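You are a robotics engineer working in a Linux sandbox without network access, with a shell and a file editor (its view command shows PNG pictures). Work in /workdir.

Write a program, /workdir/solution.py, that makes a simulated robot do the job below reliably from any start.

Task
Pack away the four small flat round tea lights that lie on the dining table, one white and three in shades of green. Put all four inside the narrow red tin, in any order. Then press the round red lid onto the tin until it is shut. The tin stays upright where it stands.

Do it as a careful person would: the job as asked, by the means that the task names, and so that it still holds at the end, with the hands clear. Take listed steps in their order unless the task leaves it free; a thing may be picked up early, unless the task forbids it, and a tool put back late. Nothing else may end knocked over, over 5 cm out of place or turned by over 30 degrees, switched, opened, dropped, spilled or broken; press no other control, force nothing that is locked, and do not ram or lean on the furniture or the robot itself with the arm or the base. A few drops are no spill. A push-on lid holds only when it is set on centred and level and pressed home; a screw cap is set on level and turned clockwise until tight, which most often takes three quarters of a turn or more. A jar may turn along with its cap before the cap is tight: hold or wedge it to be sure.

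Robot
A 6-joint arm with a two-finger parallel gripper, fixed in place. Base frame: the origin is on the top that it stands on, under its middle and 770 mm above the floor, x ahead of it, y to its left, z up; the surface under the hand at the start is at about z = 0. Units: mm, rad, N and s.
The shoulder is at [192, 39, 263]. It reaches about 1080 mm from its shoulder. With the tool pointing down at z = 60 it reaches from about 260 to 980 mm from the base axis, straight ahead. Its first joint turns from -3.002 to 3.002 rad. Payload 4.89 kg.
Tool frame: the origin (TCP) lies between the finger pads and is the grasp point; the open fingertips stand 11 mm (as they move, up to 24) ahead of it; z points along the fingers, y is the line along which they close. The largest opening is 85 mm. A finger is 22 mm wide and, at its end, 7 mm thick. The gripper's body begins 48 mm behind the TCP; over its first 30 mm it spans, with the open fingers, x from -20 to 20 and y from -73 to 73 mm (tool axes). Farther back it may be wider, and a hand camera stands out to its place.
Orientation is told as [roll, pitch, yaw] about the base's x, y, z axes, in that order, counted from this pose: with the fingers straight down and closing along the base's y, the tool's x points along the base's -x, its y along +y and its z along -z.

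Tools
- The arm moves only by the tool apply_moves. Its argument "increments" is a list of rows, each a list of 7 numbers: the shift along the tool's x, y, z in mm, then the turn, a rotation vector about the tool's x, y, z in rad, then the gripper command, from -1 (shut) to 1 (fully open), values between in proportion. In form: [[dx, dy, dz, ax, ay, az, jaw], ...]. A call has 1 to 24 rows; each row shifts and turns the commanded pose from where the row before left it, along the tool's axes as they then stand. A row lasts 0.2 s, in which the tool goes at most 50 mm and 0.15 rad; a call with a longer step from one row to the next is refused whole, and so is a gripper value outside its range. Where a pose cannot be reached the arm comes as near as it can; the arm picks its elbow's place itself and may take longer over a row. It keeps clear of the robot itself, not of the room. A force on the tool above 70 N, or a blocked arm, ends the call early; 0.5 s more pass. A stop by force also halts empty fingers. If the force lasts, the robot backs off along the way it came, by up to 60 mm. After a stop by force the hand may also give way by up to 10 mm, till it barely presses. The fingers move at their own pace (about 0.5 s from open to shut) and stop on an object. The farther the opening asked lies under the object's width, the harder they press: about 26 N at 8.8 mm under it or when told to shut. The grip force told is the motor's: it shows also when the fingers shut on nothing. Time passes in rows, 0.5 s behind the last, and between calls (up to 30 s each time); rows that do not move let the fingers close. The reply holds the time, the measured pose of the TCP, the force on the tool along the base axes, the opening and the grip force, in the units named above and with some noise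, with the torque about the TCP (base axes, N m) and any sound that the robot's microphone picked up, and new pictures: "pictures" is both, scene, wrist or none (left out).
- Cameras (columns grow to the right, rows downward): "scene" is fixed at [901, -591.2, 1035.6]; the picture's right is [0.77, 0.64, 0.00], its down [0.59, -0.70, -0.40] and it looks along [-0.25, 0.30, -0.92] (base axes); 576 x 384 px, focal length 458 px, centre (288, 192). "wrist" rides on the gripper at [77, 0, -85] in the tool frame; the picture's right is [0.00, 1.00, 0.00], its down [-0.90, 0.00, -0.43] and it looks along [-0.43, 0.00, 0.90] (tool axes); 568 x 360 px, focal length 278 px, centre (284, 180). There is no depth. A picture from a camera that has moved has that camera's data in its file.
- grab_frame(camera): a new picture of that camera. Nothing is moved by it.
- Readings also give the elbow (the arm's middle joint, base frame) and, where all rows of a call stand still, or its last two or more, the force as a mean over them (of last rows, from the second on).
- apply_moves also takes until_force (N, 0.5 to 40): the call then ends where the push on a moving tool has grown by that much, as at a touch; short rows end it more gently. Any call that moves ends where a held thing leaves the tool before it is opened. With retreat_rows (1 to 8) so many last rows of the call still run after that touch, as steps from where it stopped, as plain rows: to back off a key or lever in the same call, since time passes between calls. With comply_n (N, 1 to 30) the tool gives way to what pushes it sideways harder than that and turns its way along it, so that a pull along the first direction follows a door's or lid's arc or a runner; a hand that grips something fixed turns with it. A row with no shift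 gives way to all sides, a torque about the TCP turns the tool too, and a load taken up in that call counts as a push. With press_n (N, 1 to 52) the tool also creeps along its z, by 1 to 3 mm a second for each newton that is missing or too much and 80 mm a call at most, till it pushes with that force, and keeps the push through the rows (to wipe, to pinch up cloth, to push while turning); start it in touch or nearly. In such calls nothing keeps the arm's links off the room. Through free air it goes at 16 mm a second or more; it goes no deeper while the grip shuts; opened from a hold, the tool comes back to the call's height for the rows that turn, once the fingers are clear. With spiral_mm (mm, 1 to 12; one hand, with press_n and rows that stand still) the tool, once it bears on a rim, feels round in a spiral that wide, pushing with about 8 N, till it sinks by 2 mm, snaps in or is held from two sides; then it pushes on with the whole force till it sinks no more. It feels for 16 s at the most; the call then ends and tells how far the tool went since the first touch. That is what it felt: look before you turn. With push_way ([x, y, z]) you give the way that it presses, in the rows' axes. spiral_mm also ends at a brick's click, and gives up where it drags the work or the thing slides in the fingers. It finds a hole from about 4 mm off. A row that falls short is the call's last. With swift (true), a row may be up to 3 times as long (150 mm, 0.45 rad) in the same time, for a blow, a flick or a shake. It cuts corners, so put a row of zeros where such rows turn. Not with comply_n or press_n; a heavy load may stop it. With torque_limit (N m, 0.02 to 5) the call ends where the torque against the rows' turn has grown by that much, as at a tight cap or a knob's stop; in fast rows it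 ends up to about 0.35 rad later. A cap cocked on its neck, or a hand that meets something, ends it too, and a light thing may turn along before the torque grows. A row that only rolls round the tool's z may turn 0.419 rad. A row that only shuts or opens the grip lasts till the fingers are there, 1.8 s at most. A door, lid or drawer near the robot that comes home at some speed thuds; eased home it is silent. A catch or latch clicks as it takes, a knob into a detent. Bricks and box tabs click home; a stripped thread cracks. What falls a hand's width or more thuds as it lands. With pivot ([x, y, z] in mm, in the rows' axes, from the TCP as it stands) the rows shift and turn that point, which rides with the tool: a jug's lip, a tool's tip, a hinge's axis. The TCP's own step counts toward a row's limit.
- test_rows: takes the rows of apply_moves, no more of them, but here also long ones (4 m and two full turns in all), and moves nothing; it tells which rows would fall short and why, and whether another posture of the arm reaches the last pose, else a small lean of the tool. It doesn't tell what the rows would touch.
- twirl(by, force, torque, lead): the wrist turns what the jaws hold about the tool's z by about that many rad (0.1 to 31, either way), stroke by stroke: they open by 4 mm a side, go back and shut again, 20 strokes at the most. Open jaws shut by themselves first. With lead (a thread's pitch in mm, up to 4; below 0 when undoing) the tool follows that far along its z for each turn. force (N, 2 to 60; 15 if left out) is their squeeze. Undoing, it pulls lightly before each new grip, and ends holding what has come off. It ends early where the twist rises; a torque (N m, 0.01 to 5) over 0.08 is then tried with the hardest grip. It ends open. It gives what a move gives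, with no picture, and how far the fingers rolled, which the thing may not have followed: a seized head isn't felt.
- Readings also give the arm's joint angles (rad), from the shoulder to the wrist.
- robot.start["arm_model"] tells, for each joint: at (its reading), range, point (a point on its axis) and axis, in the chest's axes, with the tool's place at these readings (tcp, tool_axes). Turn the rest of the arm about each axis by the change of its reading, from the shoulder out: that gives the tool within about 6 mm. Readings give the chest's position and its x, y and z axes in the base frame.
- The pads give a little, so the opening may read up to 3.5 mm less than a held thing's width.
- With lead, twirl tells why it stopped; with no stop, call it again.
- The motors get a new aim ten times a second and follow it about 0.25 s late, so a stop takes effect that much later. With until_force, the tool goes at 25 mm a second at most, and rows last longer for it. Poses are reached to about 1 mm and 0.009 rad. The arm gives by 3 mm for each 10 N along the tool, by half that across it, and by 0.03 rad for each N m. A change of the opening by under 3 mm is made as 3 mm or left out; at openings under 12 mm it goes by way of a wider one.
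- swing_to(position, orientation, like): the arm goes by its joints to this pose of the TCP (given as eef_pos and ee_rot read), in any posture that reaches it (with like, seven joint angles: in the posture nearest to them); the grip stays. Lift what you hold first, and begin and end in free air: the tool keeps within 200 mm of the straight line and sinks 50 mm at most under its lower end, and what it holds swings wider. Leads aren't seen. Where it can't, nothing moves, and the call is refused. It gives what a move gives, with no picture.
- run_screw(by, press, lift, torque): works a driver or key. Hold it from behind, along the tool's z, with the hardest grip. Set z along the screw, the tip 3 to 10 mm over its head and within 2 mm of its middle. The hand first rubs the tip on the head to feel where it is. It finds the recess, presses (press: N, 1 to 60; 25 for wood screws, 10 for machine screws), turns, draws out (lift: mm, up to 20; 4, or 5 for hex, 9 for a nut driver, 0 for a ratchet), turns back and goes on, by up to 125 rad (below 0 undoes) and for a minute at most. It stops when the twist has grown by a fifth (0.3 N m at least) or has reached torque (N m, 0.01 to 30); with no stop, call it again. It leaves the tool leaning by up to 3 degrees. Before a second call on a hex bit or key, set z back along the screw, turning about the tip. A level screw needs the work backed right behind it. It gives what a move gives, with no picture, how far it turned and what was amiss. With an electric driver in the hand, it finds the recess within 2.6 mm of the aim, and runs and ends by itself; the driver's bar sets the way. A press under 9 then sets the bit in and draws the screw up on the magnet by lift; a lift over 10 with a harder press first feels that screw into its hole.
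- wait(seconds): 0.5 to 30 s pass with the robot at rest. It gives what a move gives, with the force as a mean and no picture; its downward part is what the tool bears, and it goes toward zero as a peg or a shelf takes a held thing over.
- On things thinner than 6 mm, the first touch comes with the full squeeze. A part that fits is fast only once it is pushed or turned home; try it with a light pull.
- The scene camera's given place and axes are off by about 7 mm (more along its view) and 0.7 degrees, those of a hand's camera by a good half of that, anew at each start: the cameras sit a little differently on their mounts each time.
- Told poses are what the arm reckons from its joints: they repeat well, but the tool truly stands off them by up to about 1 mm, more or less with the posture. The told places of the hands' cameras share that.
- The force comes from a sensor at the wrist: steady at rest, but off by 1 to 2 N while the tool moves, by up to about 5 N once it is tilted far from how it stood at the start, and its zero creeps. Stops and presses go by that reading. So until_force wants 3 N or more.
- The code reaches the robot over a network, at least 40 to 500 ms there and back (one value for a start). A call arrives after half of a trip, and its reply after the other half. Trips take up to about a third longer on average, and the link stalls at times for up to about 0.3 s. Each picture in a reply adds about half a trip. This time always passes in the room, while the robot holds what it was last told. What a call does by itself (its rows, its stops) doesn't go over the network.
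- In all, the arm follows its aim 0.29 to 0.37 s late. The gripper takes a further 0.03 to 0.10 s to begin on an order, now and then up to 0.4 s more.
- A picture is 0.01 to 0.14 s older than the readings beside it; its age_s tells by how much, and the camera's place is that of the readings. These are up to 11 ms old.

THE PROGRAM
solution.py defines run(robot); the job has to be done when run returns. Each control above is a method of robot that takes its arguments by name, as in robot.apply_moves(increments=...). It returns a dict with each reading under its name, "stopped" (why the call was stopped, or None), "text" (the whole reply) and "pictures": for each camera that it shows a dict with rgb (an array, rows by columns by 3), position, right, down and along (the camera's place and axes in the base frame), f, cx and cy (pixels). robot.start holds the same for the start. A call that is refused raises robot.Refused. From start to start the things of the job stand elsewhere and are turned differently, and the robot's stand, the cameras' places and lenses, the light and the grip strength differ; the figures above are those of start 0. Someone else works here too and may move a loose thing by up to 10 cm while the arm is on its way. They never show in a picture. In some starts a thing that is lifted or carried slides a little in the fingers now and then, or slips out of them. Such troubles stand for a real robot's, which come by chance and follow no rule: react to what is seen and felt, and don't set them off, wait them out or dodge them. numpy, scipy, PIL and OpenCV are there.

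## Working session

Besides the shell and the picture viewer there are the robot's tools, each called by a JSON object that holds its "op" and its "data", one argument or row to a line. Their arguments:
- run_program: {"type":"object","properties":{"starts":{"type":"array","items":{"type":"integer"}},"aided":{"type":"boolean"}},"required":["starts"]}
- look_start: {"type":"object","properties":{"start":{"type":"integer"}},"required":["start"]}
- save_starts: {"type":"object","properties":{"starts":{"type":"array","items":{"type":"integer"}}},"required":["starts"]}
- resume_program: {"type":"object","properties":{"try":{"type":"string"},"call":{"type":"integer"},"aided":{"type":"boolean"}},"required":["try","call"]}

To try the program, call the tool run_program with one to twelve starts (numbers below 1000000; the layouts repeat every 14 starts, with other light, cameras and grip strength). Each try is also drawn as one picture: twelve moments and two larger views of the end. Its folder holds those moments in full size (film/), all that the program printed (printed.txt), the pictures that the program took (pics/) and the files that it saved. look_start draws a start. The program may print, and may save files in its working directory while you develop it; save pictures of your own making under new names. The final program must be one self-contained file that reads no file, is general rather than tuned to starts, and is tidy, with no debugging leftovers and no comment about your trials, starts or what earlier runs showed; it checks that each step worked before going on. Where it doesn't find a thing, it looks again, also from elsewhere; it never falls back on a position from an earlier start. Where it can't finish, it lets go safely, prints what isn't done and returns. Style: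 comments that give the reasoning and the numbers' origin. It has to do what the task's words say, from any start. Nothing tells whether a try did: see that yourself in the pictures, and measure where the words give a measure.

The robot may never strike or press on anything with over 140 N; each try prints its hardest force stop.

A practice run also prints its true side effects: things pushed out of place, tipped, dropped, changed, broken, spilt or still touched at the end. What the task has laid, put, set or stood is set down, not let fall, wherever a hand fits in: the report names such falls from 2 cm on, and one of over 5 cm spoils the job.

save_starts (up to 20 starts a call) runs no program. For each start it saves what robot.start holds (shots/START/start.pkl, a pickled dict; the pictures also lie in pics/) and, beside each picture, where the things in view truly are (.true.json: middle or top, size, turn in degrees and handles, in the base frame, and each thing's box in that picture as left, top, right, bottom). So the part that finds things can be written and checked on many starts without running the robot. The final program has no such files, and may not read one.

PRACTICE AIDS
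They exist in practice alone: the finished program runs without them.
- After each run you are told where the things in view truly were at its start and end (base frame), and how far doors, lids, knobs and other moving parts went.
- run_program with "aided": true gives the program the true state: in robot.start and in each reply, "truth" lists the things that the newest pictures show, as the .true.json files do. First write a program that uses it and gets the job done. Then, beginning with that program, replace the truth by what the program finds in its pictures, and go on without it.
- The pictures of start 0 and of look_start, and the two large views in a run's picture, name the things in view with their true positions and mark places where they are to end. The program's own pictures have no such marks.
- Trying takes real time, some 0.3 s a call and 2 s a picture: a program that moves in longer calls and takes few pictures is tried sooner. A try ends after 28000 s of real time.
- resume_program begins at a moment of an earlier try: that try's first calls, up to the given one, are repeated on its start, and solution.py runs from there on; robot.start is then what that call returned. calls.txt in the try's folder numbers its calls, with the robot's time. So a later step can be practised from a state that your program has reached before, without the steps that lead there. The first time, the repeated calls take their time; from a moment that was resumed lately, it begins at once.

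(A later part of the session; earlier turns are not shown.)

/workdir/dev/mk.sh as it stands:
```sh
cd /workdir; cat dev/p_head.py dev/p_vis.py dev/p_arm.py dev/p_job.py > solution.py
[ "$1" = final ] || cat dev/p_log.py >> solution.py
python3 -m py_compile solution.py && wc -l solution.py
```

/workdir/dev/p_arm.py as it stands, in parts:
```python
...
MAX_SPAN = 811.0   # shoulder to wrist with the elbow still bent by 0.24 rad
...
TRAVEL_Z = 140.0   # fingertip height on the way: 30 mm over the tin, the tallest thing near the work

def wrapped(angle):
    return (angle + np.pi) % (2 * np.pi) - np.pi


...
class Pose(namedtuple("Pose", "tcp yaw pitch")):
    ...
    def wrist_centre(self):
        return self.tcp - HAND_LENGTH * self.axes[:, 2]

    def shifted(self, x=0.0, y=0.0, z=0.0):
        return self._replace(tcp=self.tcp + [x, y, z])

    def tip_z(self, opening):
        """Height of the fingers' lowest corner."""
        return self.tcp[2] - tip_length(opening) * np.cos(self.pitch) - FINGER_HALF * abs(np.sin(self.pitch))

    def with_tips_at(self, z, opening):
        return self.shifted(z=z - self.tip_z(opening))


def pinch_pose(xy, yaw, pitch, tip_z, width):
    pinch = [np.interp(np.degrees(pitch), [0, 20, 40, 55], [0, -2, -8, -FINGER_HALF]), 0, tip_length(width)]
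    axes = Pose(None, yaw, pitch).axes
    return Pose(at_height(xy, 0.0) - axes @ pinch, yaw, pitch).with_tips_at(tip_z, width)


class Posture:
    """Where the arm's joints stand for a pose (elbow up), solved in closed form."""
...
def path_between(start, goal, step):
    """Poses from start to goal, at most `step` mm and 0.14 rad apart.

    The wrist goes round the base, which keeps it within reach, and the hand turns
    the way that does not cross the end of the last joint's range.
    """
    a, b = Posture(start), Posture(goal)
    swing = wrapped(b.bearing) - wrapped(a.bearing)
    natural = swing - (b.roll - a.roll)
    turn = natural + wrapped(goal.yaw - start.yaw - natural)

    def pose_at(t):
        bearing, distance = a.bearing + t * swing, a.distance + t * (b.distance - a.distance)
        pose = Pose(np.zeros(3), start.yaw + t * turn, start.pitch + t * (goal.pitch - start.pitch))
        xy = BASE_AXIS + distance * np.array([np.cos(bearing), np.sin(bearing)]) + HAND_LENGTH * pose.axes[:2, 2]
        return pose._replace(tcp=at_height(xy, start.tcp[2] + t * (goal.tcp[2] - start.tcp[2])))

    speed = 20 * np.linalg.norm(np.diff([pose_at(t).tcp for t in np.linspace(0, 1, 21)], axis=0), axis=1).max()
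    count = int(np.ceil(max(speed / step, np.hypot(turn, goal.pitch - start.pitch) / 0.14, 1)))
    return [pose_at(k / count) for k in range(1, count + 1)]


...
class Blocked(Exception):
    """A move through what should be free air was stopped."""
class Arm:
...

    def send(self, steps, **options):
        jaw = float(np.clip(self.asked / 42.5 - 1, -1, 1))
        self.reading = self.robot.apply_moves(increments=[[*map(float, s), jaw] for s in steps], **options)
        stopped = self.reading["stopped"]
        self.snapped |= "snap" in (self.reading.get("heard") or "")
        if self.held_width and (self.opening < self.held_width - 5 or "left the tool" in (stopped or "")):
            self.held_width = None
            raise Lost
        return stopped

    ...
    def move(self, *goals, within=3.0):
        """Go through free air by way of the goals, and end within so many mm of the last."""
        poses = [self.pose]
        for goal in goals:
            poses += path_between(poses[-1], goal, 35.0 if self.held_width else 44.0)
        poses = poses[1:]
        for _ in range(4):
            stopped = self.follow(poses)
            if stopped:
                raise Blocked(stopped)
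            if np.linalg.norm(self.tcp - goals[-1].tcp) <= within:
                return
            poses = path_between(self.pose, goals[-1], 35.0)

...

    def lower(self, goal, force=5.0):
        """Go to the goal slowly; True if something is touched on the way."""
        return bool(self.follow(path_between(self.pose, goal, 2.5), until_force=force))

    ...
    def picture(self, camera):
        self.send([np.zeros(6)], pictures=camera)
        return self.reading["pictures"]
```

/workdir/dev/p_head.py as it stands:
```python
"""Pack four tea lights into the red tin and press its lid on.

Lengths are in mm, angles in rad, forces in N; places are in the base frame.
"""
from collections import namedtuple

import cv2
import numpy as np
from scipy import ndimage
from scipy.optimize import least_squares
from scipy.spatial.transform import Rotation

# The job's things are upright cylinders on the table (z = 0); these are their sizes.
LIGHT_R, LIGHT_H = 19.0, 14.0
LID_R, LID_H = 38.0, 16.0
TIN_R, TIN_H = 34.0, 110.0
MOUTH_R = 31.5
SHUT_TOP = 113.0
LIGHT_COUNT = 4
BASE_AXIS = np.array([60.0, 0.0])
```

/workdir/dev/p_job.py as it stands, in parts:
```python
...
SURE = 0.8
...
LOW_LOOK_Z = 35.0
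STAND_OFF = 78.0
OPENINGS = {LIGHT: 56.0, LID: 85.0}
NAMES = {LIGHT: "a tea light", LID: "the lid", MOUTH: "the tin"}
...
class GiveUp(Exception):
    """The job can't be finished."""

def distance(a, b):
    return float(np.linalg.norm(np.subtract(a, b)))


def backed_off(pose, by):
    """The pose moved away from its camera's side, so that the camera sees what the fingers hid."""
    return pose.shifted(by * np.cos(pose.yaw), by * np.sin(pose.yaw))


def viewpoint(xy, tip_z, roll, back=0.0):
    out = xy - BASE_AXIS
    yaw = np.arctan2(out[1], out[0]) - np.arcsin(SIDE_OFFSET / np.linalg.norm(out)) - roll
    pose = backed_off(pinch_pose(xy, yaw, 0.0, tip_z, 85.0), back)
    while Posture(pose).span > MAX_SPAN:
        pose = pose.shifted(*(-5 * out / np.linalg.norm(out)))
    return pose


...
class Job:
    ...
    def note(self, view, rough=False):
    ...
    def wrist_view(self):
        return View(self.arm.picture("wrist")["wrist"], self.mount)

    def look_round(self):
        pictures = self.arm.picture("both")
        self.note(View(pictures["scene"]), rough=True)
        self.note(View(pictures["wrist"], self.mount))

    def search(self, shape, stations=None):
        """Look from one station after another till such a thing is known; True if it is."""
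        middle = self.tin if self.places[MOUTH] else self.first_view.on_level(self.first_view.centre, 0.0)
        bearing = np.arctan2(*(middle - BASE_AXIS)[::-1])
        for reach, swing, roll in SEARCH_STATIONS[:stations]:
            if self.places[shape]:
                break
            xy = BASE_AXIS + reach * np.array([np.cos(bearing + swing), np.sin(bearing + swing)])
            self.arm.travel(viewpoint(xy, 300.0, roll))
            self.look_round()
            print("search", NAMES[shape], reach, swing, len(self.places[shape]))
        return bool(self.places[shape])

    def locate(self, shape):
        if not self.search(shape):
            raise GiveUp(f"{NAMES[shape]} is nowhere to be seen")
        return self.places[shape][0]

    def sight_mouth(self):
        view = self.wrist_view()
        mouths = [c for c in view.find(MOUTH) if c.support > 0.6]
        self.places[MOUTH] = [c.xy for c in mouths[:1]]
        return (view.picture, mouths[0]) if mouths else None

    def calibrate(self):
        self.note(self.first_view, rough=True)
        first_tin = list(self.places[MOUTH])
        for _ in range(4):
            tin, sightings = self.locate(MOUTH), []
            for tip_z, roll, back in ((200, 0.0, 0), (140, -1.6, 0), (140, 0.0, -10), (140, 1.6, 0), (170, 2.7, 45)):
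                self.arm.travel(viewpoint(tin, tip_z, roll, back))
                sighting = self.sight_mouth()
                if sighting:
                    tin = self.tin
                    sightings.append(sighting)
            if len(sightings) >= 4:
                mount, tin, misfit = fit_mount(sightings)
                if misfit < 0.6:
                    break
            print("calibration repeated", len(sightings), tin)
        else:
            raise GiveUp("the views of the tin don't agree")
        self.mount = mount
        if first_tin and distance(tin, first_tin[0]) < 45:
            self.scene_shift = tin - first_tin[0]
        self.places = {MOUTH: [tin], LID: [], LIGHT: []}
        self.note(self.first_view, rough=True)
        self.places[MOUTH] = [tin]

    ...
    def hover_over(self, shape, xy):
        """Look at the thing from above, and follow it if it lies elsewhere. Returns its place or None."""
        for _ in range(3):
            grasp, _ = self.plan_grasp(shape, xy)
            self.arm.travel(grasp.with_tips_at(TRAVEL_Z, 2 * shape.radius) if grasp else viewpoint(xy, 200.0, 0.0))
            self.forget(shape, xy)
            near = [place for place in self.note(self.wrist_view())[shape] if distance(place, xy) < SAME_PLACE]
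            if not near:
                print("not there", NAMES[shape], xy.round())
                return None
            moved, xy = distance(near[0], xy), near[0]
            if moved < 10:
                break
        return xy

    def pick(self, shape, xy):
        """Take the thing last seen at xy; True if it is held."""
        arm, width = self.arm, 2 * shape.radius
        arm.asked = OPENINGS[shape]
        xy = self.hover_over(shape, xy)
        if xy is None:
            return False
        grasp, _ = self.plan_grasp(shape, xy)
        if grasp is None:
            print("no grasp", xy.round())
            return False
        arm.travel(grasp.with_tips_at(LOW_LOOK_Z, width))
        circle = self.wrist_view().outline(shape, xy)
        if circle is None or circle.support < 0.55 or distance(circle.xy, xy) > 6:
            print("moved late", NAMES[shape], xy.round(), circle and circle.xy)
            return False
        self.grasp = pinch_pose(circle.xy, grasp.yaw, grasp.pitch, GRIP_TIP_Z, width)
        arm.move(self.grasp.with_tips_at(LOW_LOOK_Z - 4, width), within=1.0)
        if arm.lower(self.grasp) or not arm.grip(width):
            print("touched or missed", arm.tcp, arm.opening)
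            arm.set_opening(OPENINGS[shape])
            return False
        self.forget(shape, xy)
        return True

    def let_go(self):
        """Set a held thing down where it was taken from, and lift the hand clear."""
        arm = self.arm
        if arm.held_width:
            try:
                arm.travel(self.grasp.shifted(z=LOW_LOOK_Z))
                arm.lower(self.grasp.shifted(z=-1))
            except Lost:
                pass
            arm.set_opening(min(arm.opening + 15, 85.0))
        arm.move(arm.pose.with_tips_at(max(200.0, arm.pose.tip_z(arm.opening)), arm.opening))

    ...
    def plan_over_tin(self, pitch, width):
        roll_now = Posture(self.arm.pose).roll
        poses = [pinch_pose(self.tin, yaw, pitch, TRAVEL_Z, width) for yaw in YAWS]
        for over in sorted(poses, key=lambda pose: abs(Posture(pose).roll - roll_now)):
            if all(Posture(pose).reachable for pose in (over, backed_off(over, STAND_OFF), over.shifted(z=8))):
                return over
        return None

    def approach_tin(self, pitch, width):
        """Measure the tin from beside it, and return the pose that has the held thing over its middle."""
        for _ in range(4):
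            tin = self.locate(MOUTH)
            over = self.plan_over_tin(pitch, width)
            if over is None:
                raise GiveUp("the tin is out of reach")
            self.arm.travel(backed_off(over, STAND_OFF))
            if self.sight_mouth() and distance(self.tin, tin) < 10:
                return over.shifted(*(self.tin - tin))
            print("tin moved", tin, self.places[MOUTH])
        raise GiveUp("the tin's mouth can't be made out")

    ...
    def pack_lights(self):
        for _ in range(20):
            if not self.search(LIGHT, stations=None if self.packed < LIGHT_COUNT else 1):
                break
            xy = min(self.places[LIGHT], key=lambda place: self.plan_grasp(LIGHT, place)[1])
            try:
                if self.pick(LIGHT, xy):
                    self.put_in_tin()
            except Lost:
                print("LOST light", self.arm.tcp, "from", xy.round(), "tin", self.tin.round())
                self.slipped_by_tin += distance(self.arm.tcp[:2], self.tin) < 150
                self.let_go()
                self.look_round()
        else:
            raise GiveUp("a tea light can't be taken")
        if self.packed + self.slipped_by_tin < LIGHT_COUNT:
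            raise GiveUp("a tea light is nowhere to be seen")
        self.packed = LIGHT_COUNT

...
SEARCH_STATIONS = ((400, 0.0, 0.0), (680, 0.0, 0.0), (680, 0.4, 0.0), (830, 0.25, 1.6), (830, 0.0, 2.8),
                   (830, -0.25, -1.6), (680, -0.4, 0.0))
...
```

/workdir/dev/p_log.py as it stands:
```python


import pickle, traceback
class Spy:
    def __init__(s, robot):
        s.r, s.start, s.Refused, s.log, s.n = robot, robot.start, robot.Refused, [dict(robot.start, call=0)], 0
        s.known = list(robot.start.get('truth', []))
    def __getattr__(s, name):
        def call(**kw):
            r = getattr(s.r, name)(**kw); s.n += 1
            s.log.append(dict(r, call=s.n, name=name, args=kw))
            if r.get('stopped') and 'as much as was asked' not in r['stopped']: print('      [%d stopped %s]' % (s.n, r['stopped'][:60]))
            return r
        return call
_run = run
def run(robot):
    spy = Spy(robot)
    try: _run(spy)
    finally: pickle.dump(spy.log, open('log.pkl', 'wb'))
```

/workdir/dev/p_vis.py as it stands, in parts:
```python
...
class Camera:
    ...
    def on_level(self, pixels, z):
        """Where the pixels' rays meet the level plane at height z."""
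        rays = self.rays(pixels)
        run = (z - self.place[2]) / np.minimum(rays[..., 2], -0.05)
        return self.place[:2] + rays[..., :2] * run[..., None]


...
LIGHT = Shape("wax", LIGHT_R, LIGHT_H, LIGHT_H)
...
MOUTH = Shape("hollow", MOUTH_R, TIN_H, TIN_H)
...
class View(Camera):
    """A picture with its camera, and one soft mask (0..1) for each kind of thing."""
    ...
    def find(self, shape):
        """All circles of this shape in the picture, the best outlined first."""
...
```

View /workdir/my/a.png

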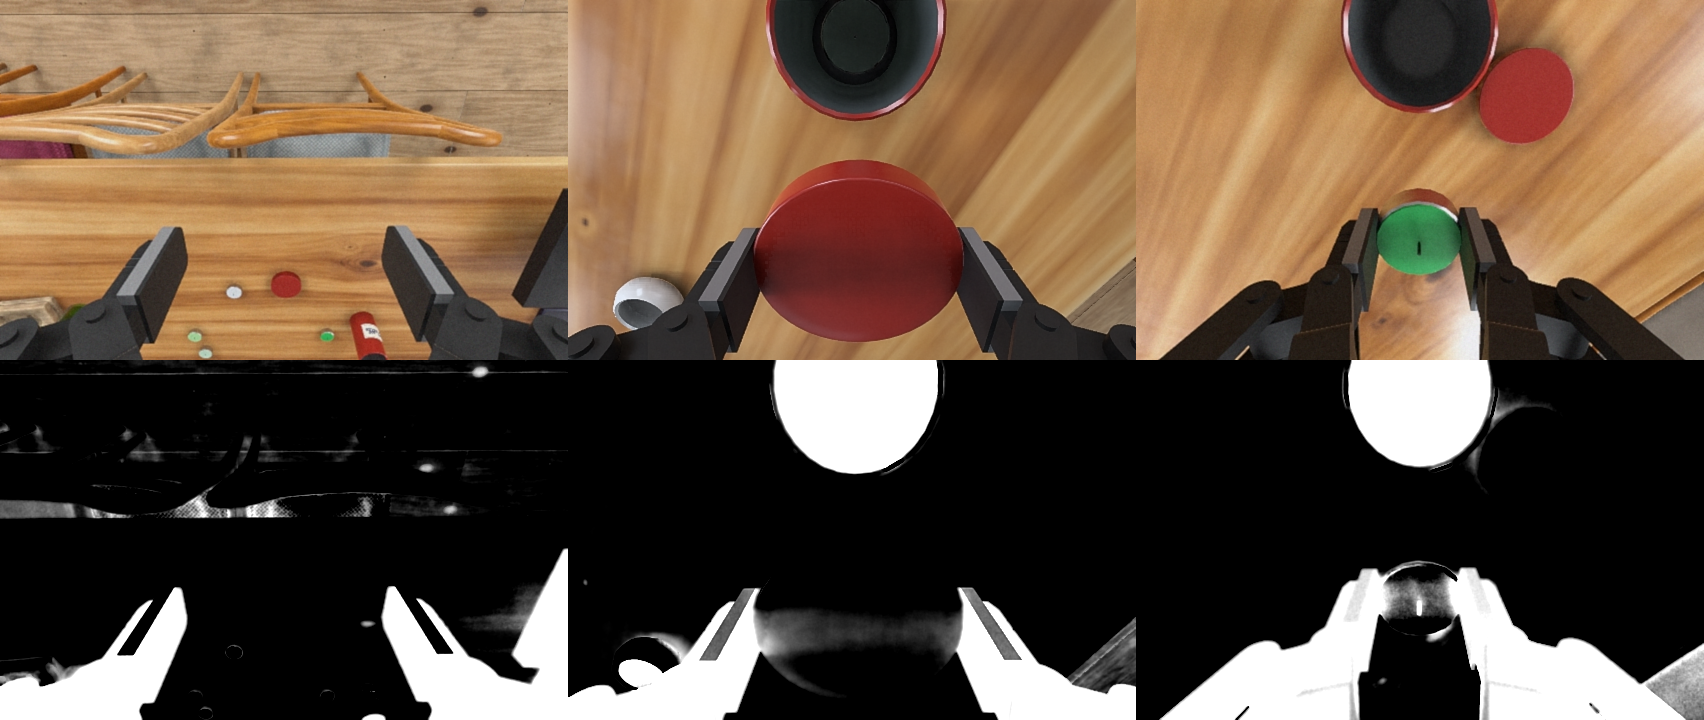

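```bash
cd /workdir && python3 - <<'E'
import pickle,numpy as np
L=pickle.load(open('runs/011_start12/log.pkl','rb'))
print(L[0].keys())
for l in L[:8]:
    print(l['call'],l['eef_pos'],l['ee_rot'],l.get('joint_angles') or l.get('joints'),l.get('stopped'),len(l.get('args',{}).get('increments',[])))
print(L[1]['text'])
print(np.round(L[1]['args']['increments'],2)[:6])
print(L[0]['arm_model'])
E
python3 - <<'E'
import pickle
for s in range(0,80):
    d=pickle.load(open(f'/workdir/shots/{s}/start.pkl','rb'))
    if s<14 or s%14==12: print(s,d['eef_pos'],d['ee_rot'],[v for k,v in d.items() if 'joint' in k][0])
E
```

```text
dict_keys(['stopped', 'text', 'time_s', 'eef_pos', 'ee_rot', 'contact_force', 'ft_torque', 'grip_width', 'grasp_force', 'joint angles', 'elbow', 'chest position', 'chest axes', 'truth', 'pictures', 'arm_model', 'call'])
0 [-280.2, -723.6, 431.0] [0.0, 0.0, 0.0] None None 0
1 [-278.6, -724.2, 431.1] [0.0, 0.0, 0.0] None None 23
2 [-278.7, -724.1, 431.1] [0.0, 0.0, 0.0] None None 23
3 [-278.7, -724.1, 431.1] [0.0, 0.0, 0.0] None None 23
4 [-278.7, -724.2, 431.1] [0.0, 0.0, 0.0] None None 23
5 [-278.7, -724.1, 431.1] [0.0, 0.0, 0.0] None None 1
6 [-278.7, -724.1, 431.1] [0.0, 0.0, 0.0] None None 23
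7 [-278.7, -724.1, 431.1] [0.0, 0.0, 0.0] None None 24
time_s: 1.5
eef_pos: [-278.6, -724.2, 431.1]
ee_rot: [0.0, 0.0, 0.0]
contact_force: [0.2, 0.0, 0.2]
ft_torque: [0.0, 0.03, -0.01]
grip_width: 85.2
grasp_force: 0.1
joint angles: [-2.176, 0.843, 0.0, 0.398, 1.241, 1.571, -2.176]
elbow: [-115.0, -264.8, 545.9]
out of reach, approached as far as the arm can: row 2 (row 2: the arm would meet the robot's body; short by 42.0 mm and 0.07 rad)
joints allow a turn about the tool's z of: [5.236, -0.873]
chest position: [0.1, -0.0, 263.0]
chest axes: [[1.0, 0.0, 0.0], [0.0, 1.0, 0.0], [0.0, 0.0, 1.0]]
[[ -0.    -0.     0.     0.     0.     0.     1.  ]
 [-42.09  -5.08   6.67   0.     0.     0.07   1.  ]
 [-41.79   0.37   6.67   0.     0.     0.07   1.  ]
 [-40.8    5.67   6.67   0.     0.     0.07   1.  ]
 [-39.15  10.73   6.67   0.     0.     0.07   1.  ]
 [-36.89  15.46   6.67   0.     0.     0.07   1.  ]]
{'at': [-2.178, 0.84369, 0.0, 0.39532, 1.23936, 1.57115, -2.17782], 'range': [[-2.96706, 2.96706], [-1.65806, 1.95477], [0.0, 0.0], [0.03491, 2.86234], [-1.15192, 4.76475], [-2.96706, 2.96706], [-3.05433, 3.05433]], 'point': [[60.0, 0.0, 0.0], [173.3, -78.7, 0.0], [173.3, -78.7, 0.0], [-115.4, -264.8, 282.5], [-326.9, -569.1, 410.2], [-222.6, -641.6, 410.2], [-279.7, -723.7, 310.2]], 'axis': [[0.0, 0.0, 1.0], [0.8212, -0.5706, 0.0], [0.0, 0.0, 0.0], [0.8212, -0.5706, 0.0], [-0.8212, 0.5706, 0.0], [0.5706, 0.8212, -0.0004], [-0.0005, -0.0001, -1.0]], 'slides': [False, False, False, False, False, False, False], 'tcp': [-279.8, -723.7, 168.2], 'tool_axes': [[-1.0, 0.0003, 0.0005], [0.0003, 1.0, -0.0001], [-0.0005, -0.0001, -1.0]]}
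0 [314.1, -387.3, 428.0] [-0.005, 0.004, -0.003] [-1.281, -0.115, 0.0, 1.724, 1.614, 1.576, -1.278]
1 [574.8, -234.0, 399.3] [0.0, 0.0, 0.0] [-0.665, 0.141, 0.0, 1.539, 1.681, 1.571, -0.665]
2 [29.7, 559.6, 412.9] [0.002, 0.0, 0.0] [1.384, 0.126, 0.0, 1.522, 1.649, 1.571, 1.384]
3 [-108.6, 469.2, 341.3] [0.0, 0.0, 0.0] [1.642, 0.005, 0.0, 1.836, 1.841, 1.571, 1.642]
4 [345.8, -505.8, 354.1] [0.0, 0.0, 0.0] [-1.29, 0.195, 0.0, 1.592, 1.787, 1.571, -1.288]
5 [439.8, -332.7, 332.8] [0.0, 0.0, 0.0] [-0.988, 0.026, 0.0, 1.836, 1.864, 1.571, -0.988]
6 [243.8, 444.1, 356.4] [0.0, 0.0, 0.0] [0.895, -0.049, 0.0, 1.848, 1.801, 1.571, 0.895]
7 [267.1, 471.7, 384.2] [0.0, 0.0, 0.002] [0.894, 0.024, 0.0, 1.705, 1.73, 1.571, 0.894]
8 [458.6, -206.9, 428.2] [-0.002, 0.0, 0.0] [-0.782, -0.15, 0.0, 1.754, 1.606, 1.571, -0.78]
9 [434.0, 225.7, 387.5] [0.0, 0.0, 0.0] [0.23, -0.173, 0.0, 1.878, 1.705, 1.571, 0.23]
10 [480.3, 73.0, 406.1] [0.0, 0.0, 0.0] [-0.148, -0.202, 0.0, 1.854, 1.651, 1.571, -0.147]
11 [233.3, 589.7, 376.1] [0.0, 0.0, 0.0] [1.065, 0.265, 0.0, 1.445, 1.712, 1.571, 1.065]
12 [-280.2, -723.6, 431.0] [0.0, 0.0, 0.0] [-2.178, 0.843, 0.0, 0.394, 1.239, 1.571, -2.178]
13 [213.9, 559.4, 408.1] [0.0, 0.0, 0.0] [1.07, 0.175, 0.0, 1.477, 1.651, 1.571, 1.07]
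26 [573.0, -264.2, 351.2] [0.0, 0.0, 0.0] [-0.709, 0.187, 0.0, 1.607, 1.796, 1.571, -0.709]
40 [462.7, -294.2, 361.4] [0.002, 0.0, -0.002] [-0.904, -0.005, 0.0, 1.792, 1.785, 1.571, -0.902]
54 [210.1, -470.5, 342.8] [0.0, 0.0, 0.0] [-1.536, -0.007, 0.0, 1.843, 1.836, 1.571, -1.536]
68 [258.3, -433.9, 391.2] [0.0, 0.0, 0.0] [-1.426, -0.072, 0.0, 1.778, 1.707, 1.571, -1.426]
```

View /workdir/runs/011_start12/film/00_0s.png

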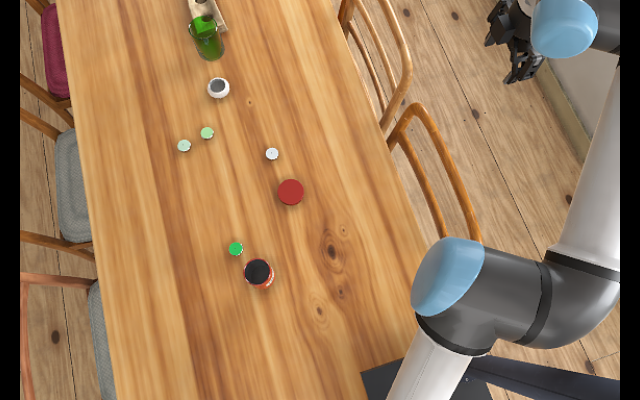

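```bash
cd /workdir && python3 - <<'E'
import pickle,numpy as np
L=pickle.load(open('runs/011_start12/log.pkl','rb'))
p=L[0]['pictures']['scene'];print({k:v for k,v in p.items() if k!='rgb'})
last=None
for l in L:
    t=[x for x in l['text'].split('\n') if 'out of reach' in x]
    k=(t[0][45:] if t else '')
    if l['call']<45 and l.get('args') and len(l['args']['increments'])>1 and k!=last: print(l['call'],l['eef_pos'],k)
    last=k
E
grep -l "out of reach" -r runs/*/calls.txt | head; python3 - <<'E'
import pickle,glob
for f in sorted(glob.glob('/workdir/runs/*/log.pkl')):
    L=pickle.load(open(f,'rb'))
    if not isinstance(L,list): continue
    t=[(l.get('call'),x[45:130]) for l in L for x in l.get('text','').split('\n') if 'out of reach' in x]
    if t: print(f,len(t),t[0])
E
```

```text
{'position': array([ 212.9, -352.9, 1130.9]), 'right': array([-0.9544,  0.2985,  0.    ]), 'down': array([ 0.286 ,  0.9142, -0.287 ]), 'along': array([-0.0857, -0.274 , -0.9579]), 'f': 388.8, 'cx': 288.0, 'cy': 192.0, 'age_s': 0.064}
1 [-278.6, -724.2, 431.1] n: row 2 (row 2: the arm would meet the robot's body; short by 42.0 mm and 0.07 rad)
2 [-278.7, -724.1, 431.1] n: row 1 (row 1: the arm would meet the robot's body; short by 35.0 mm and 0.052 rad)
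6 [-278.7, -724.1, 431.1] n: row 2 (row 2: the arm would meet the robot's body; short by 43.0 mm and 0.017 rad)
7 [-278.7, -724.1, 431.1] n: row 1 (row 1: the arm would meet the robot's body; short by 34.0 mm and 0.017 rad)
11 [-278.7, -724.2, 431.1] n: row 2 (row 2: the arm would meet the robot's body; short by 44.0 mm and 0.07 rad)
12 [-278.7, -724.1, 431.1] n: row 1 (row 1: the arm would meet the robot's body; short by 34.0 mm and 0.052 rad)
16 [-278.7, -724.1, 431.1] n: row 2 (row 2: the arm would meet the robot's body; short by 37.0 mm and 0.14 rad)
17 [-278.7, -724.1, 431.1] n: row 1 (row 1: the arm would meet the robot's body; short by 50.0 mm and 0.157 rad)
18 [-278.7, -724.1, 431.1] n: row 1 (row 1: the arm would meet the robot's body; short by 34.0 mm and 0.122 rad)
22 [-278.7, -724.1, 431.1] n: row 2 (row 2: the arm would meet the robot's body; short by 27.0 mm and 0.14 rad)
23 [-278.7, -724.1, 431.1] n: row 1 (row 1: the arm would meet the robot's body; short by 50.0 mm and 0.157 rad)
24 [-278.7, -724.2, 431.1] n: row 1 (row 1: the arm would meet the robot's body; short by 28.0 mm and 0.14 rad)
25 [-278.7, -724.1, 431.1] n: row 1 (row 1: the arm would meet the robot's body; short by 50.0 mm and 0.157 rad)
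26 [-278.7, -724.1, 431.1] n: row 1 (row 1: the arm would meet the robot's body; short by 28.0 mm and 0.14 rad)
27 [-278.7, -724.2, 431.1] n: row 1 (row 1: the arm would meet the robot's body; short by 50.0 mm and 0.157 rad)
28 [-278.7, -724.1, 431.1] n: row 1 (row 1: the arm would meet the robot's body; short by 28.0 mm and 0.14 rad)
29 [-278.7, -724.1, 431.1] n: row 1 (row 1: the arm would meet the robot's body; short by 50.0 mm and 0.157 rad)
31 [-278.7, -724.1, 431.1] n: row 2 (row 2: the arm would meet the robot's body; short by 41.0 mm and 0.14 rad)
32 [-278.7, -724.1, 431.1] n: row 1 (row 1: the arm would meet the robot's body; short by 34.0 mm and 0.105 rad)
36 [-278.7, -724.1, 431.1] n: row 2 (row 2: the arm would meet the robot's body; short by 43.0 mm and 0.07 rad)
37 [-278.7, -724.1, 431.1] n: row 1 (row 1: the arm would meet the robot's body; short by 35.0 mm and 0.052 rad)
41 [-278.7, -724.1, 431.1] n: row 2 (row 2: the arm would meet the robot's body; short by 43.0 mm and 0.017 rad)
42 [-278.7, -724.1, 431.1] n: row 1 (row 1: the arm would meet the robot's body; short by 34.0 mm and 0.017 rad)
/workdir/runs/011_start12/log.pkl 112 (1, "n: row 2 (row 2: the arm would meet the robot's body; short by 42.0 mm and 0.07 rad)")
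/workdir/runs/011_start13/log.pkl 3 (1, 'n: row 10 (row 10: joint 3 at its end (1 is at the shoulder); short by 4.0 mm and 0.0')
/workdir/runs/011_start22/log.pkl 1 (22, 'n: row 16 (row 16: joint 3 at its end (1 is at the shoulder); short by 13.0 mm and 0.')
```

```bash
cd /workdir && python3 - <<'E'
import pickle,numpy as np
o=[]
for s in range(0,80):
    d=pickle.load(open(f'/workdir/shots/{s}/start.pkl','rb'))
    q=d['joint angles']
    if abs(q[0])>1.6 or q[3]<1.2: o.append((s,d['eef_pos'],q[0],q[3],np.round(d['pictures']['scene']['position']).tolist()))
for x in o: print(x)
E
cat > solution.py <<'E'
import numpy as np
def run(robot):
    for name,row in dict(zero=[0,0,0,0,0,0],xp=[-40,0,0,0,0,0],xp5=[-5,0,0,0,0,0],xp300=[-300,0,0,0,0,0],xm=[40,0,0,0,0,0],yp=[0,40,0,0,0,0],yp200=[0,200,0,0,0,0],ym=[0,-20,0,0,0,0],down=[0,0,40,0,0,0],down150=[0,0,150,0,0,0],up=[0,0,-30,0,0,0],turn=[0,0,0,0,0,.1],turnm=[0,0,0,0,0,-.1]).items():
        r=robot.test_rows(increments=[row+[1]])
        print(name, r['text'][:230].replace('\n',' | '))
    print(r.keys())
    try:
        r=robot.swing_to(position=[320,-514,400],orientation=[0,0,0])
        print(r['text'])
    except robot.Refused as e: print('refused',e)
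E
```

```text
(3, [-108.6, 469.2, 341.3], 1.642, 1.836, [116.0, 782.0, 1034.0])
(12, [-280.2, -723.6, 431.0], -2.178, 0.394, [213.0, -353.0, 1131.0])
(47, [-53.8, -576.8, 417.6], -1.995, 1.431, [219.0, -286.0, 1005.0])
(53, [-193.4, 400.3, 369.4], 1.848, 1.836, [131.0, 725.0, 1077.0])
(55, [-130.1, 568.2, 374.2], 1.669, 1.496, [204.0, 738.0, 1066.0])
(59, [-178.9, 441.8, 343.4], 1.798, 1.822, [232.0, 827.0, 1048.0])
(61, [113.2, -441.9, 430.4], -1.756, 1.756, [432.0, -668.0, 1034.0])
(72, [-171.8, 421.2, 418.0], 1.791, 1.709, [379.0, 607.0, 1077.0])
```

{"op": "run_program", "data": {
  "starts": [12],
  "aided": true
}}

```text
start 12: the program ran to its end; ended at 4 s after 14 calls; force stops 0; side effects: none; picture: runs/012_start12/film.png
truly, at the start (base frame, mm): tea light middle [370.0, -607.0, 7.0], turned 19.0 degrees; storage tin middle [320.0, -514.0, 55.0], turned -117.0 degrees; tea light middle [442.0, -952.0, 7.0], turned -97.0 degrees; tea light middle [368.0, -972.0, 7.0], turned 174.0 degrees; tea light middle [200.0, -850.0, 7.0], turned 180.0 degrees
truly, at the end (base frame, mm): tea light middle [370.0, -607.0, 7.0], turned 19.0 degrees; storage tin middle [320.0, -514.0, 55.0], turned -117.0 degrees; tea light middle [442.0, -952.0, 7.0], turned -97.0 degrees; tea light middle [368.0, -972.0, 7.0], turned 174.0 degrees; tea light middle [200.0, -850.0, 7.0], turned 180.0 degrees
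zero every row is in reach
xp would fall short: row 1 (row 1: the arm would meet the robot's body; short by 39.0 mm and 0.0 rad; no clear posture reaches the last pose from here)
xp5 would fall short: row 1 (row 1: the arm would meet the robot's body; short by 3.0 mm and 0.0 rad; no clear posture reaches the last pose from here)
xp300 would fall short: row 1 (row 1: the arm would meet the robot's body; short by 299.0 mm and 0.0 rad; another posture of the arm reaches the last pose)
xm every row is in reach
yp would fall short: row 1 (row 1: the arm would meet the robot's body; short by 40.0 mm and 0.0 rad; no clear posture reaches the last pose from here)
yp200 would fall short: row 1 (row 1: the arm would meet the robot's body; short by 200.0 mm and 0.0 rad; no clear posture reaches the last pose from here; it does with the tool turned by [-0.524, 0.0, 0.0] rad about the base axes)
ym every row is in reach
down would fall short: row 1 (row 1: the arm would meet the robot's body; short by 39.0 mm and 0.0 rad; no clear posture reaches the last pose from here)
down150 would fall short: row 1 (row 1: the arm would meet the robot's body; short by 149.0 mm and 0.0 rad; no clear posture reaches the last pose from here; it does with the tool turned by [0.192, 0.192, 0.0] rad about the base axes)
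up every row is in reach
turn every row is in reach
turnm every row is in reach
dict_keys(['stopped', 'text', 'every row is in reach', 'truth', 'pictures'])
time_s: 4.0
eef_pos: [319.3, -515.2, 400.2]
ee_rot: [0.0, 0.0, 0.0]
contact_force: [0.4, 0.2, 0.5]
ft_torque: [-0.03, 0.05, 0.01]
grip_width: 85.2
grasp_force: 0.1
joint angles: [-1.339, 0.168, 0.0, 1.504, 1.672, 1.571, -1.339]
elbow: [83.0, -66.8, 681.9]
chest position: [0.1, -0.0, 263.0]
chest axes: [[1.0, 0.0, 0.0], [0.0, 1.0, 0.0], [0.0, 0.0, 1.0]]
```

```bash
cd /workdir && python3 - <<'E'
p='dev/p_arm.py';s=open(p).read()
s=s.replace('''        return self.shifted(z=z - self.tip_z(opening))

''','''        return self.shifted(z=z - self.tip_z(opening))

    def within_reach(self):
        """The pose, drawn toward the base as far as the arm's reach asks."""
        pose, out = self, self.wrist_centre[:2] - BASE_AXIS
        while Posture(pose).span > MAX_SPAN + 1:
            pose = pose.shifted(*(-2 * out / np.linalg.norm(out)))
        return pose

''',1)
s=s.replace("return [pose_at(k / count) for k in range(1, count + 1)]","return [pose_at(k / count).within_reach() for k in range(1, count + 1)]")
a=s.index('    def send(self');b=s.index('    def lower(self')
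s=s[:a]+'''    def take_in(self, reading):
        self.reading = reading
        self.snapped |= "snap" in (reading.get("heard") or "")
        if self.held_width and (self.opening < self.held_width - 5 or "left the tool" in (reading["stopped"] or "")):
            self.held_width = None
            raise Lost
        return reading["stopped"]

    def send(self, steps, **options):
        jaw = float(np.clip(self.asked / 42.5 - 1, -1, 1))
        return self.take_in(self.robot.apply_moves(increments=[[*map(float, s), jaw] for s in steps], **options))

    def follow(self, poses, **options):
        """Go through the poses, from the measured one on. Returns why it was stopped, or None."""
        for first in range(0, len(poses), 24):
            tcp, axes, steps = self.tcp, self.axes, []
            for pose in poses[first:first + 24]:
                turn = Rotation.from_matrix(axes.T @ pose.axes).as_rotvec()
                shift = axes.T @ (pose.tcp - tcp)
                turn *= min(1.0, 0.149 / max(np.linalg.norm(turn), 1e-9))
                shift *= min(1.0, 49.9 / max(np.linalg.norm(shift), 1e-9))
                steps.append([*shift, *turn])
                tcp, axes = tcp + axes @ shift, axes @ Rotation.from_rotvec(turn).as_matrix()
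            stopped = self.send(steps, **options)
            if stopped or distance(self.tcp, tcp) > FAR_SHORT:
                break
        return stopped

    def move(self, *goals, within=3.0):
        """Go through free air by way of the goals, and trim the end to so many mm. False if it fell far short."""
        poses = [self.pose]
        for goal in goals:
            poses += path_between(poses[-1], goal, 35.0 if self.held_width else 44.0)
        end, poses = poses[-1], poses[1:]
        for _ in range(4):
            stopped = self.follow(poses)
            if stopped:
                raise Blocked(stopped)
            if not within < distance(self.tcp, end.tcp) < FAR_SHORT:
                break
            poses = [end]
        return distance(self.tcp, end.tcp) < FAR_SHORT

    def raised(self, pose, tip_z):
        return pose.shifted(z=max(0.0, tip_z - pose.tip_z(min(self.opening, self.asked))))

    def travel(self, goal, within=3.0):
        """Rise to travelling height, cross over, and sink to the goal."""
        above = self.raised(goal, TRAVEL_Z)
        if self.move(self.raised(self.pose, TRAVEL_Z), above, goal, within=within):
            return
        # The robot's own body bars the way. A swing by the joints gets round it, but may sink by 50 mm.
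        self.move(self.raised(self.pose, TRAVEL_Z + 50))
        high = self.raised(goal, TRAVEL_Z + 50).within_reach()
        self.take_in(self.robot.swing_to(position=high.tcp.tolist(), orientation=[0.0, high.pitch, wrapped(high.yaw)],
                                         like=list(self.reading["joint angles"])))
        if not self.move(above, goal, within=within):
            raise Blocked("the arm can't get there")

'''+s[b:]
s=s.replace('''

def wrapped(angle):''','''FAR_SHORT = 20.0


def distance(a, b):
    return float(np.linalg.norm(np.subtract(a, b)))


def wrapped(angle):''')
open(p,'w').write(s)

p='dev/p_job.py';s=open(p).read()
s=s.replace('''def distance(a, b):
    return float(np.linalg.norm(np.subtract(a, b)))


''','')
s=s.replace('''    pose = backed_off(pinch_pose(xy, yaw, 0.0, tip_z, 85.0), back)
    while Posture(pose).span > MAX_SPAN:
        pose = pose.shifted(*(-5 * out / np.linalg.norm(out)))
    return pose
''','''    return backed_off(pinch_pose(xy, yaw, 0.0, tip_z, 85.0), back).within_reach()
''')
s=s.replace("STAND_OFF = 78.0\n","")
s=s.replace("backed_off(over, STAND_OFF)","backed_off(over, TIN_R + width / 2)")
a=s.index('    def look_round');b=s.index('    def calibrate')
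s=s[:a]+'''    def look_round(self):
        """Look with both cameras; returns the kinds of things that were seen."""
        pictures = self.arm.picture("both")
        seen = self.note(View(pictures["scene"]), rough=True), self.note(View(pictures["wrist"], self.mount))
        return [shape for shape in self.places if seen[0][shape] or seen[1][shape]]

    def search(self, shape, stations=None):
        """Look from one station after another till such a thing is seen; True if it is."""
        middle = self.tin if self.places[MOUTH] else self.first_view.on_level(self.first_view.centre, 0.0)
        bearing = np.arctan2(*(middle - BASE_AXIS)[::-1])
        for reach, swing, roll in SEARCH_STATIONS[:stations]:
            xy = BASE_AXIS + reach * np.array([np.cos(bearing + swing), np.sin(bearing + swing)])
            self.arm.travel(viewpoint(xy, 300.0, roll))
            if self.packed < 4 or shape is not LIGHT: print("search", NAMES[shape], reach, swing)
            if shape in self.look_round():
                return True
        return False

    def locate(self, shape, afresh=False):
        if (afresh or not self.places[shape]) and not self.search(shape):
            raise GiveUp(f"{NAMES[shape]} is nowhere to be seen")
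        return self.places[shape][0]

    def sight_mouth(self):
        view = self.wrist_view()
        for circle in view.find(MOUTH):
            if circle.support >= (0.45 if distance(circle.xy, self.tin) < 15 else SURE):
                self.places[MOUTH] = [circle.xy]
                return view.picture, circle
        return None

'''+s[b:]
s=s.replace('''        for _ in range(4):
            tin, sightings = self.locate(MOUTH), []
''','''        for attempt in range(4):
            self.locate(MOUTH, afresh=attempt > 0)
            sightings = []
''').replace('''                self.arm.travel(viewpoint(tin, tip_z, roll, back))
                sighting = self.sight_mouth()
                if sighting:
                    tin = self.tin
                    sightings.append(sighting)
''','''                self.arm.travel(viewpoint(self.tin, tip_z, roll, back))
                sightings += filter(None, [self.sight_mouth()])
''').replace('len(sightings), tin)','len(sightings), self.tin)')
s=s.replace('''            tin = self.locate(MOUTH)
            over = self.plan_over_tin''','''            tin = self.tin
            over = self.plan_over_tin''').replace('''            if self.sight_mouth() and distance(self.tin, tin) < 10:
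                return over.shifted(*(self.tin - tin))
''','''            if not self.sight_mouth():
                self.locate(MOUTH, afresh=True)
            elif distance(self.tin, tin) < 10:
                return over.shifted(*(self.tin - tin))
''')
s=s.replace("if not self.search(LIGHT, stations=None if self.packed < LIGHT_COUNT else 1):","if not (self.places[LIGHT] or self.search(LIGHT, stations=None if self.packed < LIGHT_COUNT else 1)):")
s=s.replace("arm.move(arm.pose.with_tips_at(max(200.0, arm.pose.tip_z(arm.opening)), arm.opening))","arm.move(arm.raised(arm.pose, 200.0))")
s=s.replace('''                print("not there", NAMES[shape], xy.round())\n''','')
s=s.replace('''print("moved late", NAMES[shape], xy.round(), circle and circle.xy)''','''print("moved late", NAMES[shape], circle and circle.xy)''')
open(p,'w').write(s)
E
sh dev/mk.sh
```

```text
763 solution.py
```

{"op": "run_program", "data": {
  "starts": [12,21,22,23,24,25,26,27,28,29,47,53],
  "aided": true
}}

```text
start 12: the program ran to its end; ended at 170 s after 96 calls; force stops 0; side effects: none; picture: runs/013_start12/film.png
truly, at the start (base frame, mm): tea light middle [370.0, -607.0, 7.0], turned 19.0 degrees; storage tin middle [320.0, -514.0, 55.0], turned -117.0 degrees; tea light middle [442.0, -952.0, 7.0], turned -97.0 degrees; tea light middle [368.0, -972.0, 7.0], turned 174.0 degrees; tea light middle [200.0, -850.0, 7.0], turned 180.0 degrees
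truly, at the end (base frame, mm): storage tin middle [320.0, -515.0, 55.0], turned -117.0 degrees; storage tin lid middle [320.0, -515.0, 105.0], turned -156.0 degrees
      [60 stopped stopped in row 5: the held thing left the tool; the commande]
LOST light [ 432.1 -924.3  166.2] from [ 442. -952.] tin [ 320. -514.]
lid touch 100.2 top 113.6 pressed 112.0 True

start 21: the program ran to its end; ended at 165 s after 85 calls; force stops 0; side effects: none; picture: runs/013_start21/film.png
truly, at the start (base frame, mm): tea light middle [186.0, 581.0, 7.0], turned 101.0 degrees; storage tin middle [205.0, 764.0, 55.0], turned 81.0 degrees; tea light middle [214.0, 903.0, 7.0], turned -95.0 degrees; tea light middle [374.0, 812.0, 7.0], turned -9.0 degrees; tea light middle [389.0, 672.0, 7.0], turned -45.0 degrees
truly, at the end (base frame, mm): storage tin middle [205.0, 764.0, 55.0], turned 81.0 degrees; storage tin lid middle [205.0, 764.0, 105.0], turned -31.0 degrees; salt dish middle [502.0, 926.0, 14.0], turned -45.0 degrees
lid touch 102.0 top 115.3 pressed 113.4 True

start 22: the program ran to its end; ended at 154 s after 83 calls; force stops 0; side effects: none; picture: runs/013_start22/film.png
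truly, at the start (base frame, mm): tea light middle [830.0, 461.0, 7.0], turned 32.0 degrees; storage tin middle [906.0, 226.0, 55.0], turned 85.0 degrees; tea light middle [1092.0, 207.0, 7.0], turned -5.0 degrees; tea light middle [1028.0, 228.0, 7.0], turned -122.0 degrees; tea light middle [1050.0, 150.0, 7.0], turned -90.0 degrees
truly, at the end (base frame, mm): storage tin middle [906.0, 227.0, 55.0], turned 85.0 degrees; storage tin lid middle [906.0, 227.0, 105.0], turned -68.0 degrees
lid touch 100.6 top 112.8 pressed 111.0 True

start 23: the program ran to its end; ended at 169 s after 94 calls; force stops 0; side effects: none; picture: runs/013_start23/film.png
truly, at the start (base frame, mm): tea light middle [758.0, 470.0, 7.0], turned 157.0 degrees; storage tin middle [818.0, 312.0, 55.0], turned 112.0 degrees; tea light middle [969.0, 456.0, 7.0], turned -35.0 degrees; tea light middle [847.0, 394.0, 7.0], turned -156.0 degrees; tea light middle [1000.0, 200.0, 7.0], turned -90.0 degrees; cocoa mug middle [170.0, 545.0, 43.0], turned -90.0 degrees; teaspoon middle [190.0, 460.0, 4.0], turned 0.0 degrees
truly, at the end (base frame, mm): storage tin middle [820.0, 312.0, 55.0], turned 112.0 degrees; storage tin lid middle [820.0, 312.0, 105.0], turned -80.0 degrees
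moved late a tea light None
lid touch 100.2 top 114.3 pressed 112.4 True

start 24: the program ran to its end; ended at 184 s after 89 calls; force stops 0; side effects: none; picture: runs/013_start24/film.png
truly, at the start (base frame, mm): tea light middle [897.0, -295.0, 7.0], turned -63.0 degrees; storage tin middle [621.0, -49.0, 55.0], turned -135.0 degrees; tea light middle [846.0, -332.0, 7.0], turned -27.0 degrees; tea light middle [858.0, -112.0, 7.0], turned -69.0 degrees; tea light middle [672.0, -389.0, 7.0], turned -135.0 degrees; storage tin lid middle [566.0, -311.0, 8.0], turned -135.0 degrees
truly, at the end (base frame, mm): storage tin middle [621.0, -50.0, 55.0], turned -135.0 degrees; storage tin lid middle [621.0, -50.0, 105.0], turned -110.0 degrees
moved late a tea light None
lid touch 100.9 top 113.9 pressed 112.2 True

start 25: the program ran to its end; ended at 173 s after 83 calls; force stops 0; side effects: none; picture: runs/013_start25/film.png
truly, at the start (base frame, mm): tea light middle [85.0, 791.0, 7.0], turned 79.0 degrees; storage tin middle [223.0, 692.0, 55.0], turned -174.0 degrees; tea light middle [311.0, 884.0, 7.0], turned 32.0 degrees; tea light middle [157.0, 584.0, 7.0], turned -64.0 degrees; tea light middle [389.0, 672.0, 7.0], turned -45.0 degrees; storage tin lid middle [311.0, 566.0, 8.0], turned -45.0 degrees
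truly, at the end (base frame, mm): storage tin middle [223.0, 692.0, 55.0], turned -174.0 degrees; storage tin lid middle [223.0, 692.0, 105.0], turned -35.0 degrees; salt dish middle [502.0, 926.0, 14.0], turned -45.0 degrees
lid touch 100.4 top 113.1 pressed 111.2 True

start 26: the program ran to its end; ended at 164 s after 91 calls; force stops 0; side effects: none; picture: runs/013_start26/film.png
truly, at the start (base frame, mm): tea light middle [370.0, -607.0, 7.0], turned 19.0 degrees; storage tin middle [320.0, -514.0, 55.0], turned -117.0 degrees; tea light middle [442.0, -952.0, 7.0], turned -97.0 degrees; tea light middle [368.0, -972.0, 7.0], turned 174.0 degrees; tea light middle [200.0, -850.0, 7.0], turned 180.0 degrees; cocoa mug middle [545.0, -20.0, 43.0], turned 180.0 degrees; teaspoon middle [460.0, -40.0, 4.0], turned -90.0 degrees
truly, at the end (base frame, mm): storage tin middle [320.0, -515.0, 55.0], turned -117.0 degrees; storage tin lid middle [319.0, -516.0, 106.0], turned -165.0 degrees
moved late a tea light None
lid touch 100.7 top 113.8 pressed 113.0 True

start 27: the program ran to its end; ended at 173 s after 96 calls; force stops 0; side effects: none; picture: runs/013_start27/film.png
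truly, at the start (base frame, mm): tea light middle [200.0, 596.0, 7.0], turned -86.0 degrees; storage tin middle [219.0, 861.0, 55.0], turned 116.0 degrees; tea light middle [327.0, 851.0, 7.0], turned 116.0 degrees; tea light middle [360.0, 937.0, 7.0], turned 111.0 degrees; tea light middle [459.0, 743.0, 7.0], turned -45.0 degrees
truly, at the end (base frame, mm): storage tin middle [219.0, 862.0, 55.0], turned 116.0 degrees; storage tin lid middle [219.0, 862.0, 105.0], turned -90.0 degrees
moved late a tea light None
lid touch 100.5 top 114.1 pressed 112.3 True

start 28: the program ran to its end; ended at 183 s after 96 calls; force stops 0; side effects: none; picture: runs/013_start28/film.png
truly, at the start (base frame, mm): tea light middle [1045.0, -301.0, 7.0], turned 15.0 degrees; storage tin middle [820.0, -187.0, 55.0], turned 104.0 degrees; tea light middle [763.0, -276.0, 7.0], turned 157.0 degrees; tea light middle [734.0, -345.0, 7.0], turned 91.0 degrees; tea light middle [813.0, -530.0, 7.0], turned -135.0 degrees
truly, at the end (base frame, mm): storage tin middle [822.0, -186.0, 55.0], turned 104.0 degrees; storage tin lid middle [822.0, -186.0, 106.0], turned -110.0 degrees
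      [57 stopped stopped in row 6: the held thing left the tool; the commande]
LOST light [1001.9 -283.3  165.8] from [1045. -300.] tin [ 821. -186.]
lid touch 100.2 top 112.7 pressed 111.9 True

start 29: the program ran to its end; ended at 180 s after 86 calls; force stops 0; side effects: none; picture: runs/013_start29/film.png
truly, at the start (base frame, mm): tea light middle [1015.0, 390.0, 7.0], turned 141.0 degrees; storage tin middle [836.0, 339.0, 55.0], turned -90.0 degrees; tea light middle [712.0, 430.0, 7.0], turned 117.0 degrees; tea light middle [845.0, 452.0, 7.0], turned 111.0 degrees; tea light middle [950.0, 200.0, 7.0], turned -90.0 degrees
truly, at the end (base frame, mm): storage tin middle [837.0, 339.0, 55.0], turned -90.0 degrees; storage tin lid middle [837.0, 339.0, 105.0], turned -104.0 degrees; salt dish middle [1210.0, 300.0, 14.0], turned -90.0 degrees
lid touch 101.0 top 112.7 pressed 110.7 True

start 47: the program ran to its end; ended at 158 s after 89 calls; force stops 0; side effects: none; picture: runs/013_start47/film.png
truly, at the start (base frame, mm): tea light middle [297.0, -512.0, 7.0], turned -81.0 degrees; storage tin middle [435.0, -500.0, 55.0], turned -143.0 degrees; tea light middle [512.0, -632.0, 7.0], turned 55.0 degrees; tea light middle [402.0, -879.0, 7.0], turned -153.0 degrees; tea light middle [200.0, -750.0, 7.0], turned 180.0 degrees
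truly, at the end (base frame, mm): storage tin middle [435.0, -501.0, 55.0], turned -143.0 degrees; storage tin lid middle [435.0, -501.0, 105.0], turned -155.0 degrees
moved late a tea light None
lid touch 99.8 top 113.2 pressed 111.8 True

start 53: the program ran to its end; ended at 154 s after 91 calls; force stops 0; side effects: none; picture: runs/013_start53/film.png
truly, at the start (base frame, mm): tea light middle [85.0, 791.0, 7.0], turned 79.0 degrees; storage tin middle [223.0, 692.0, 55.0], turned -174.0 degrees; tea light middle [311.0, 884.0, 7.0], turned 32.0 degrees; tea light middle [157.0, 584.0, 7.0], turned -64.0 degrees; tea light middle [389.0, 672.0, 7.0], turned -45.0 degrees; teaspoon middle [-368.0, 283.0, 4.0], turned 45.0 degrees; cocoa mug middle [-442.0, 329.0, 43.0], turned -45.0 degrees
truly, at the end (base frame, mm): storage tin middle [223.0, 693.0, 55.0], turned -174.0 degrees; storage tin lid middle [223.0, 693.0, 105.0], turned -36.0 degrees; salt dish middle [502.0, 926.0, 14.0], turned -45.0 degrees
moved late a tea light None
lid touch 100.1 top 113.8 pressed 111.9 True
```

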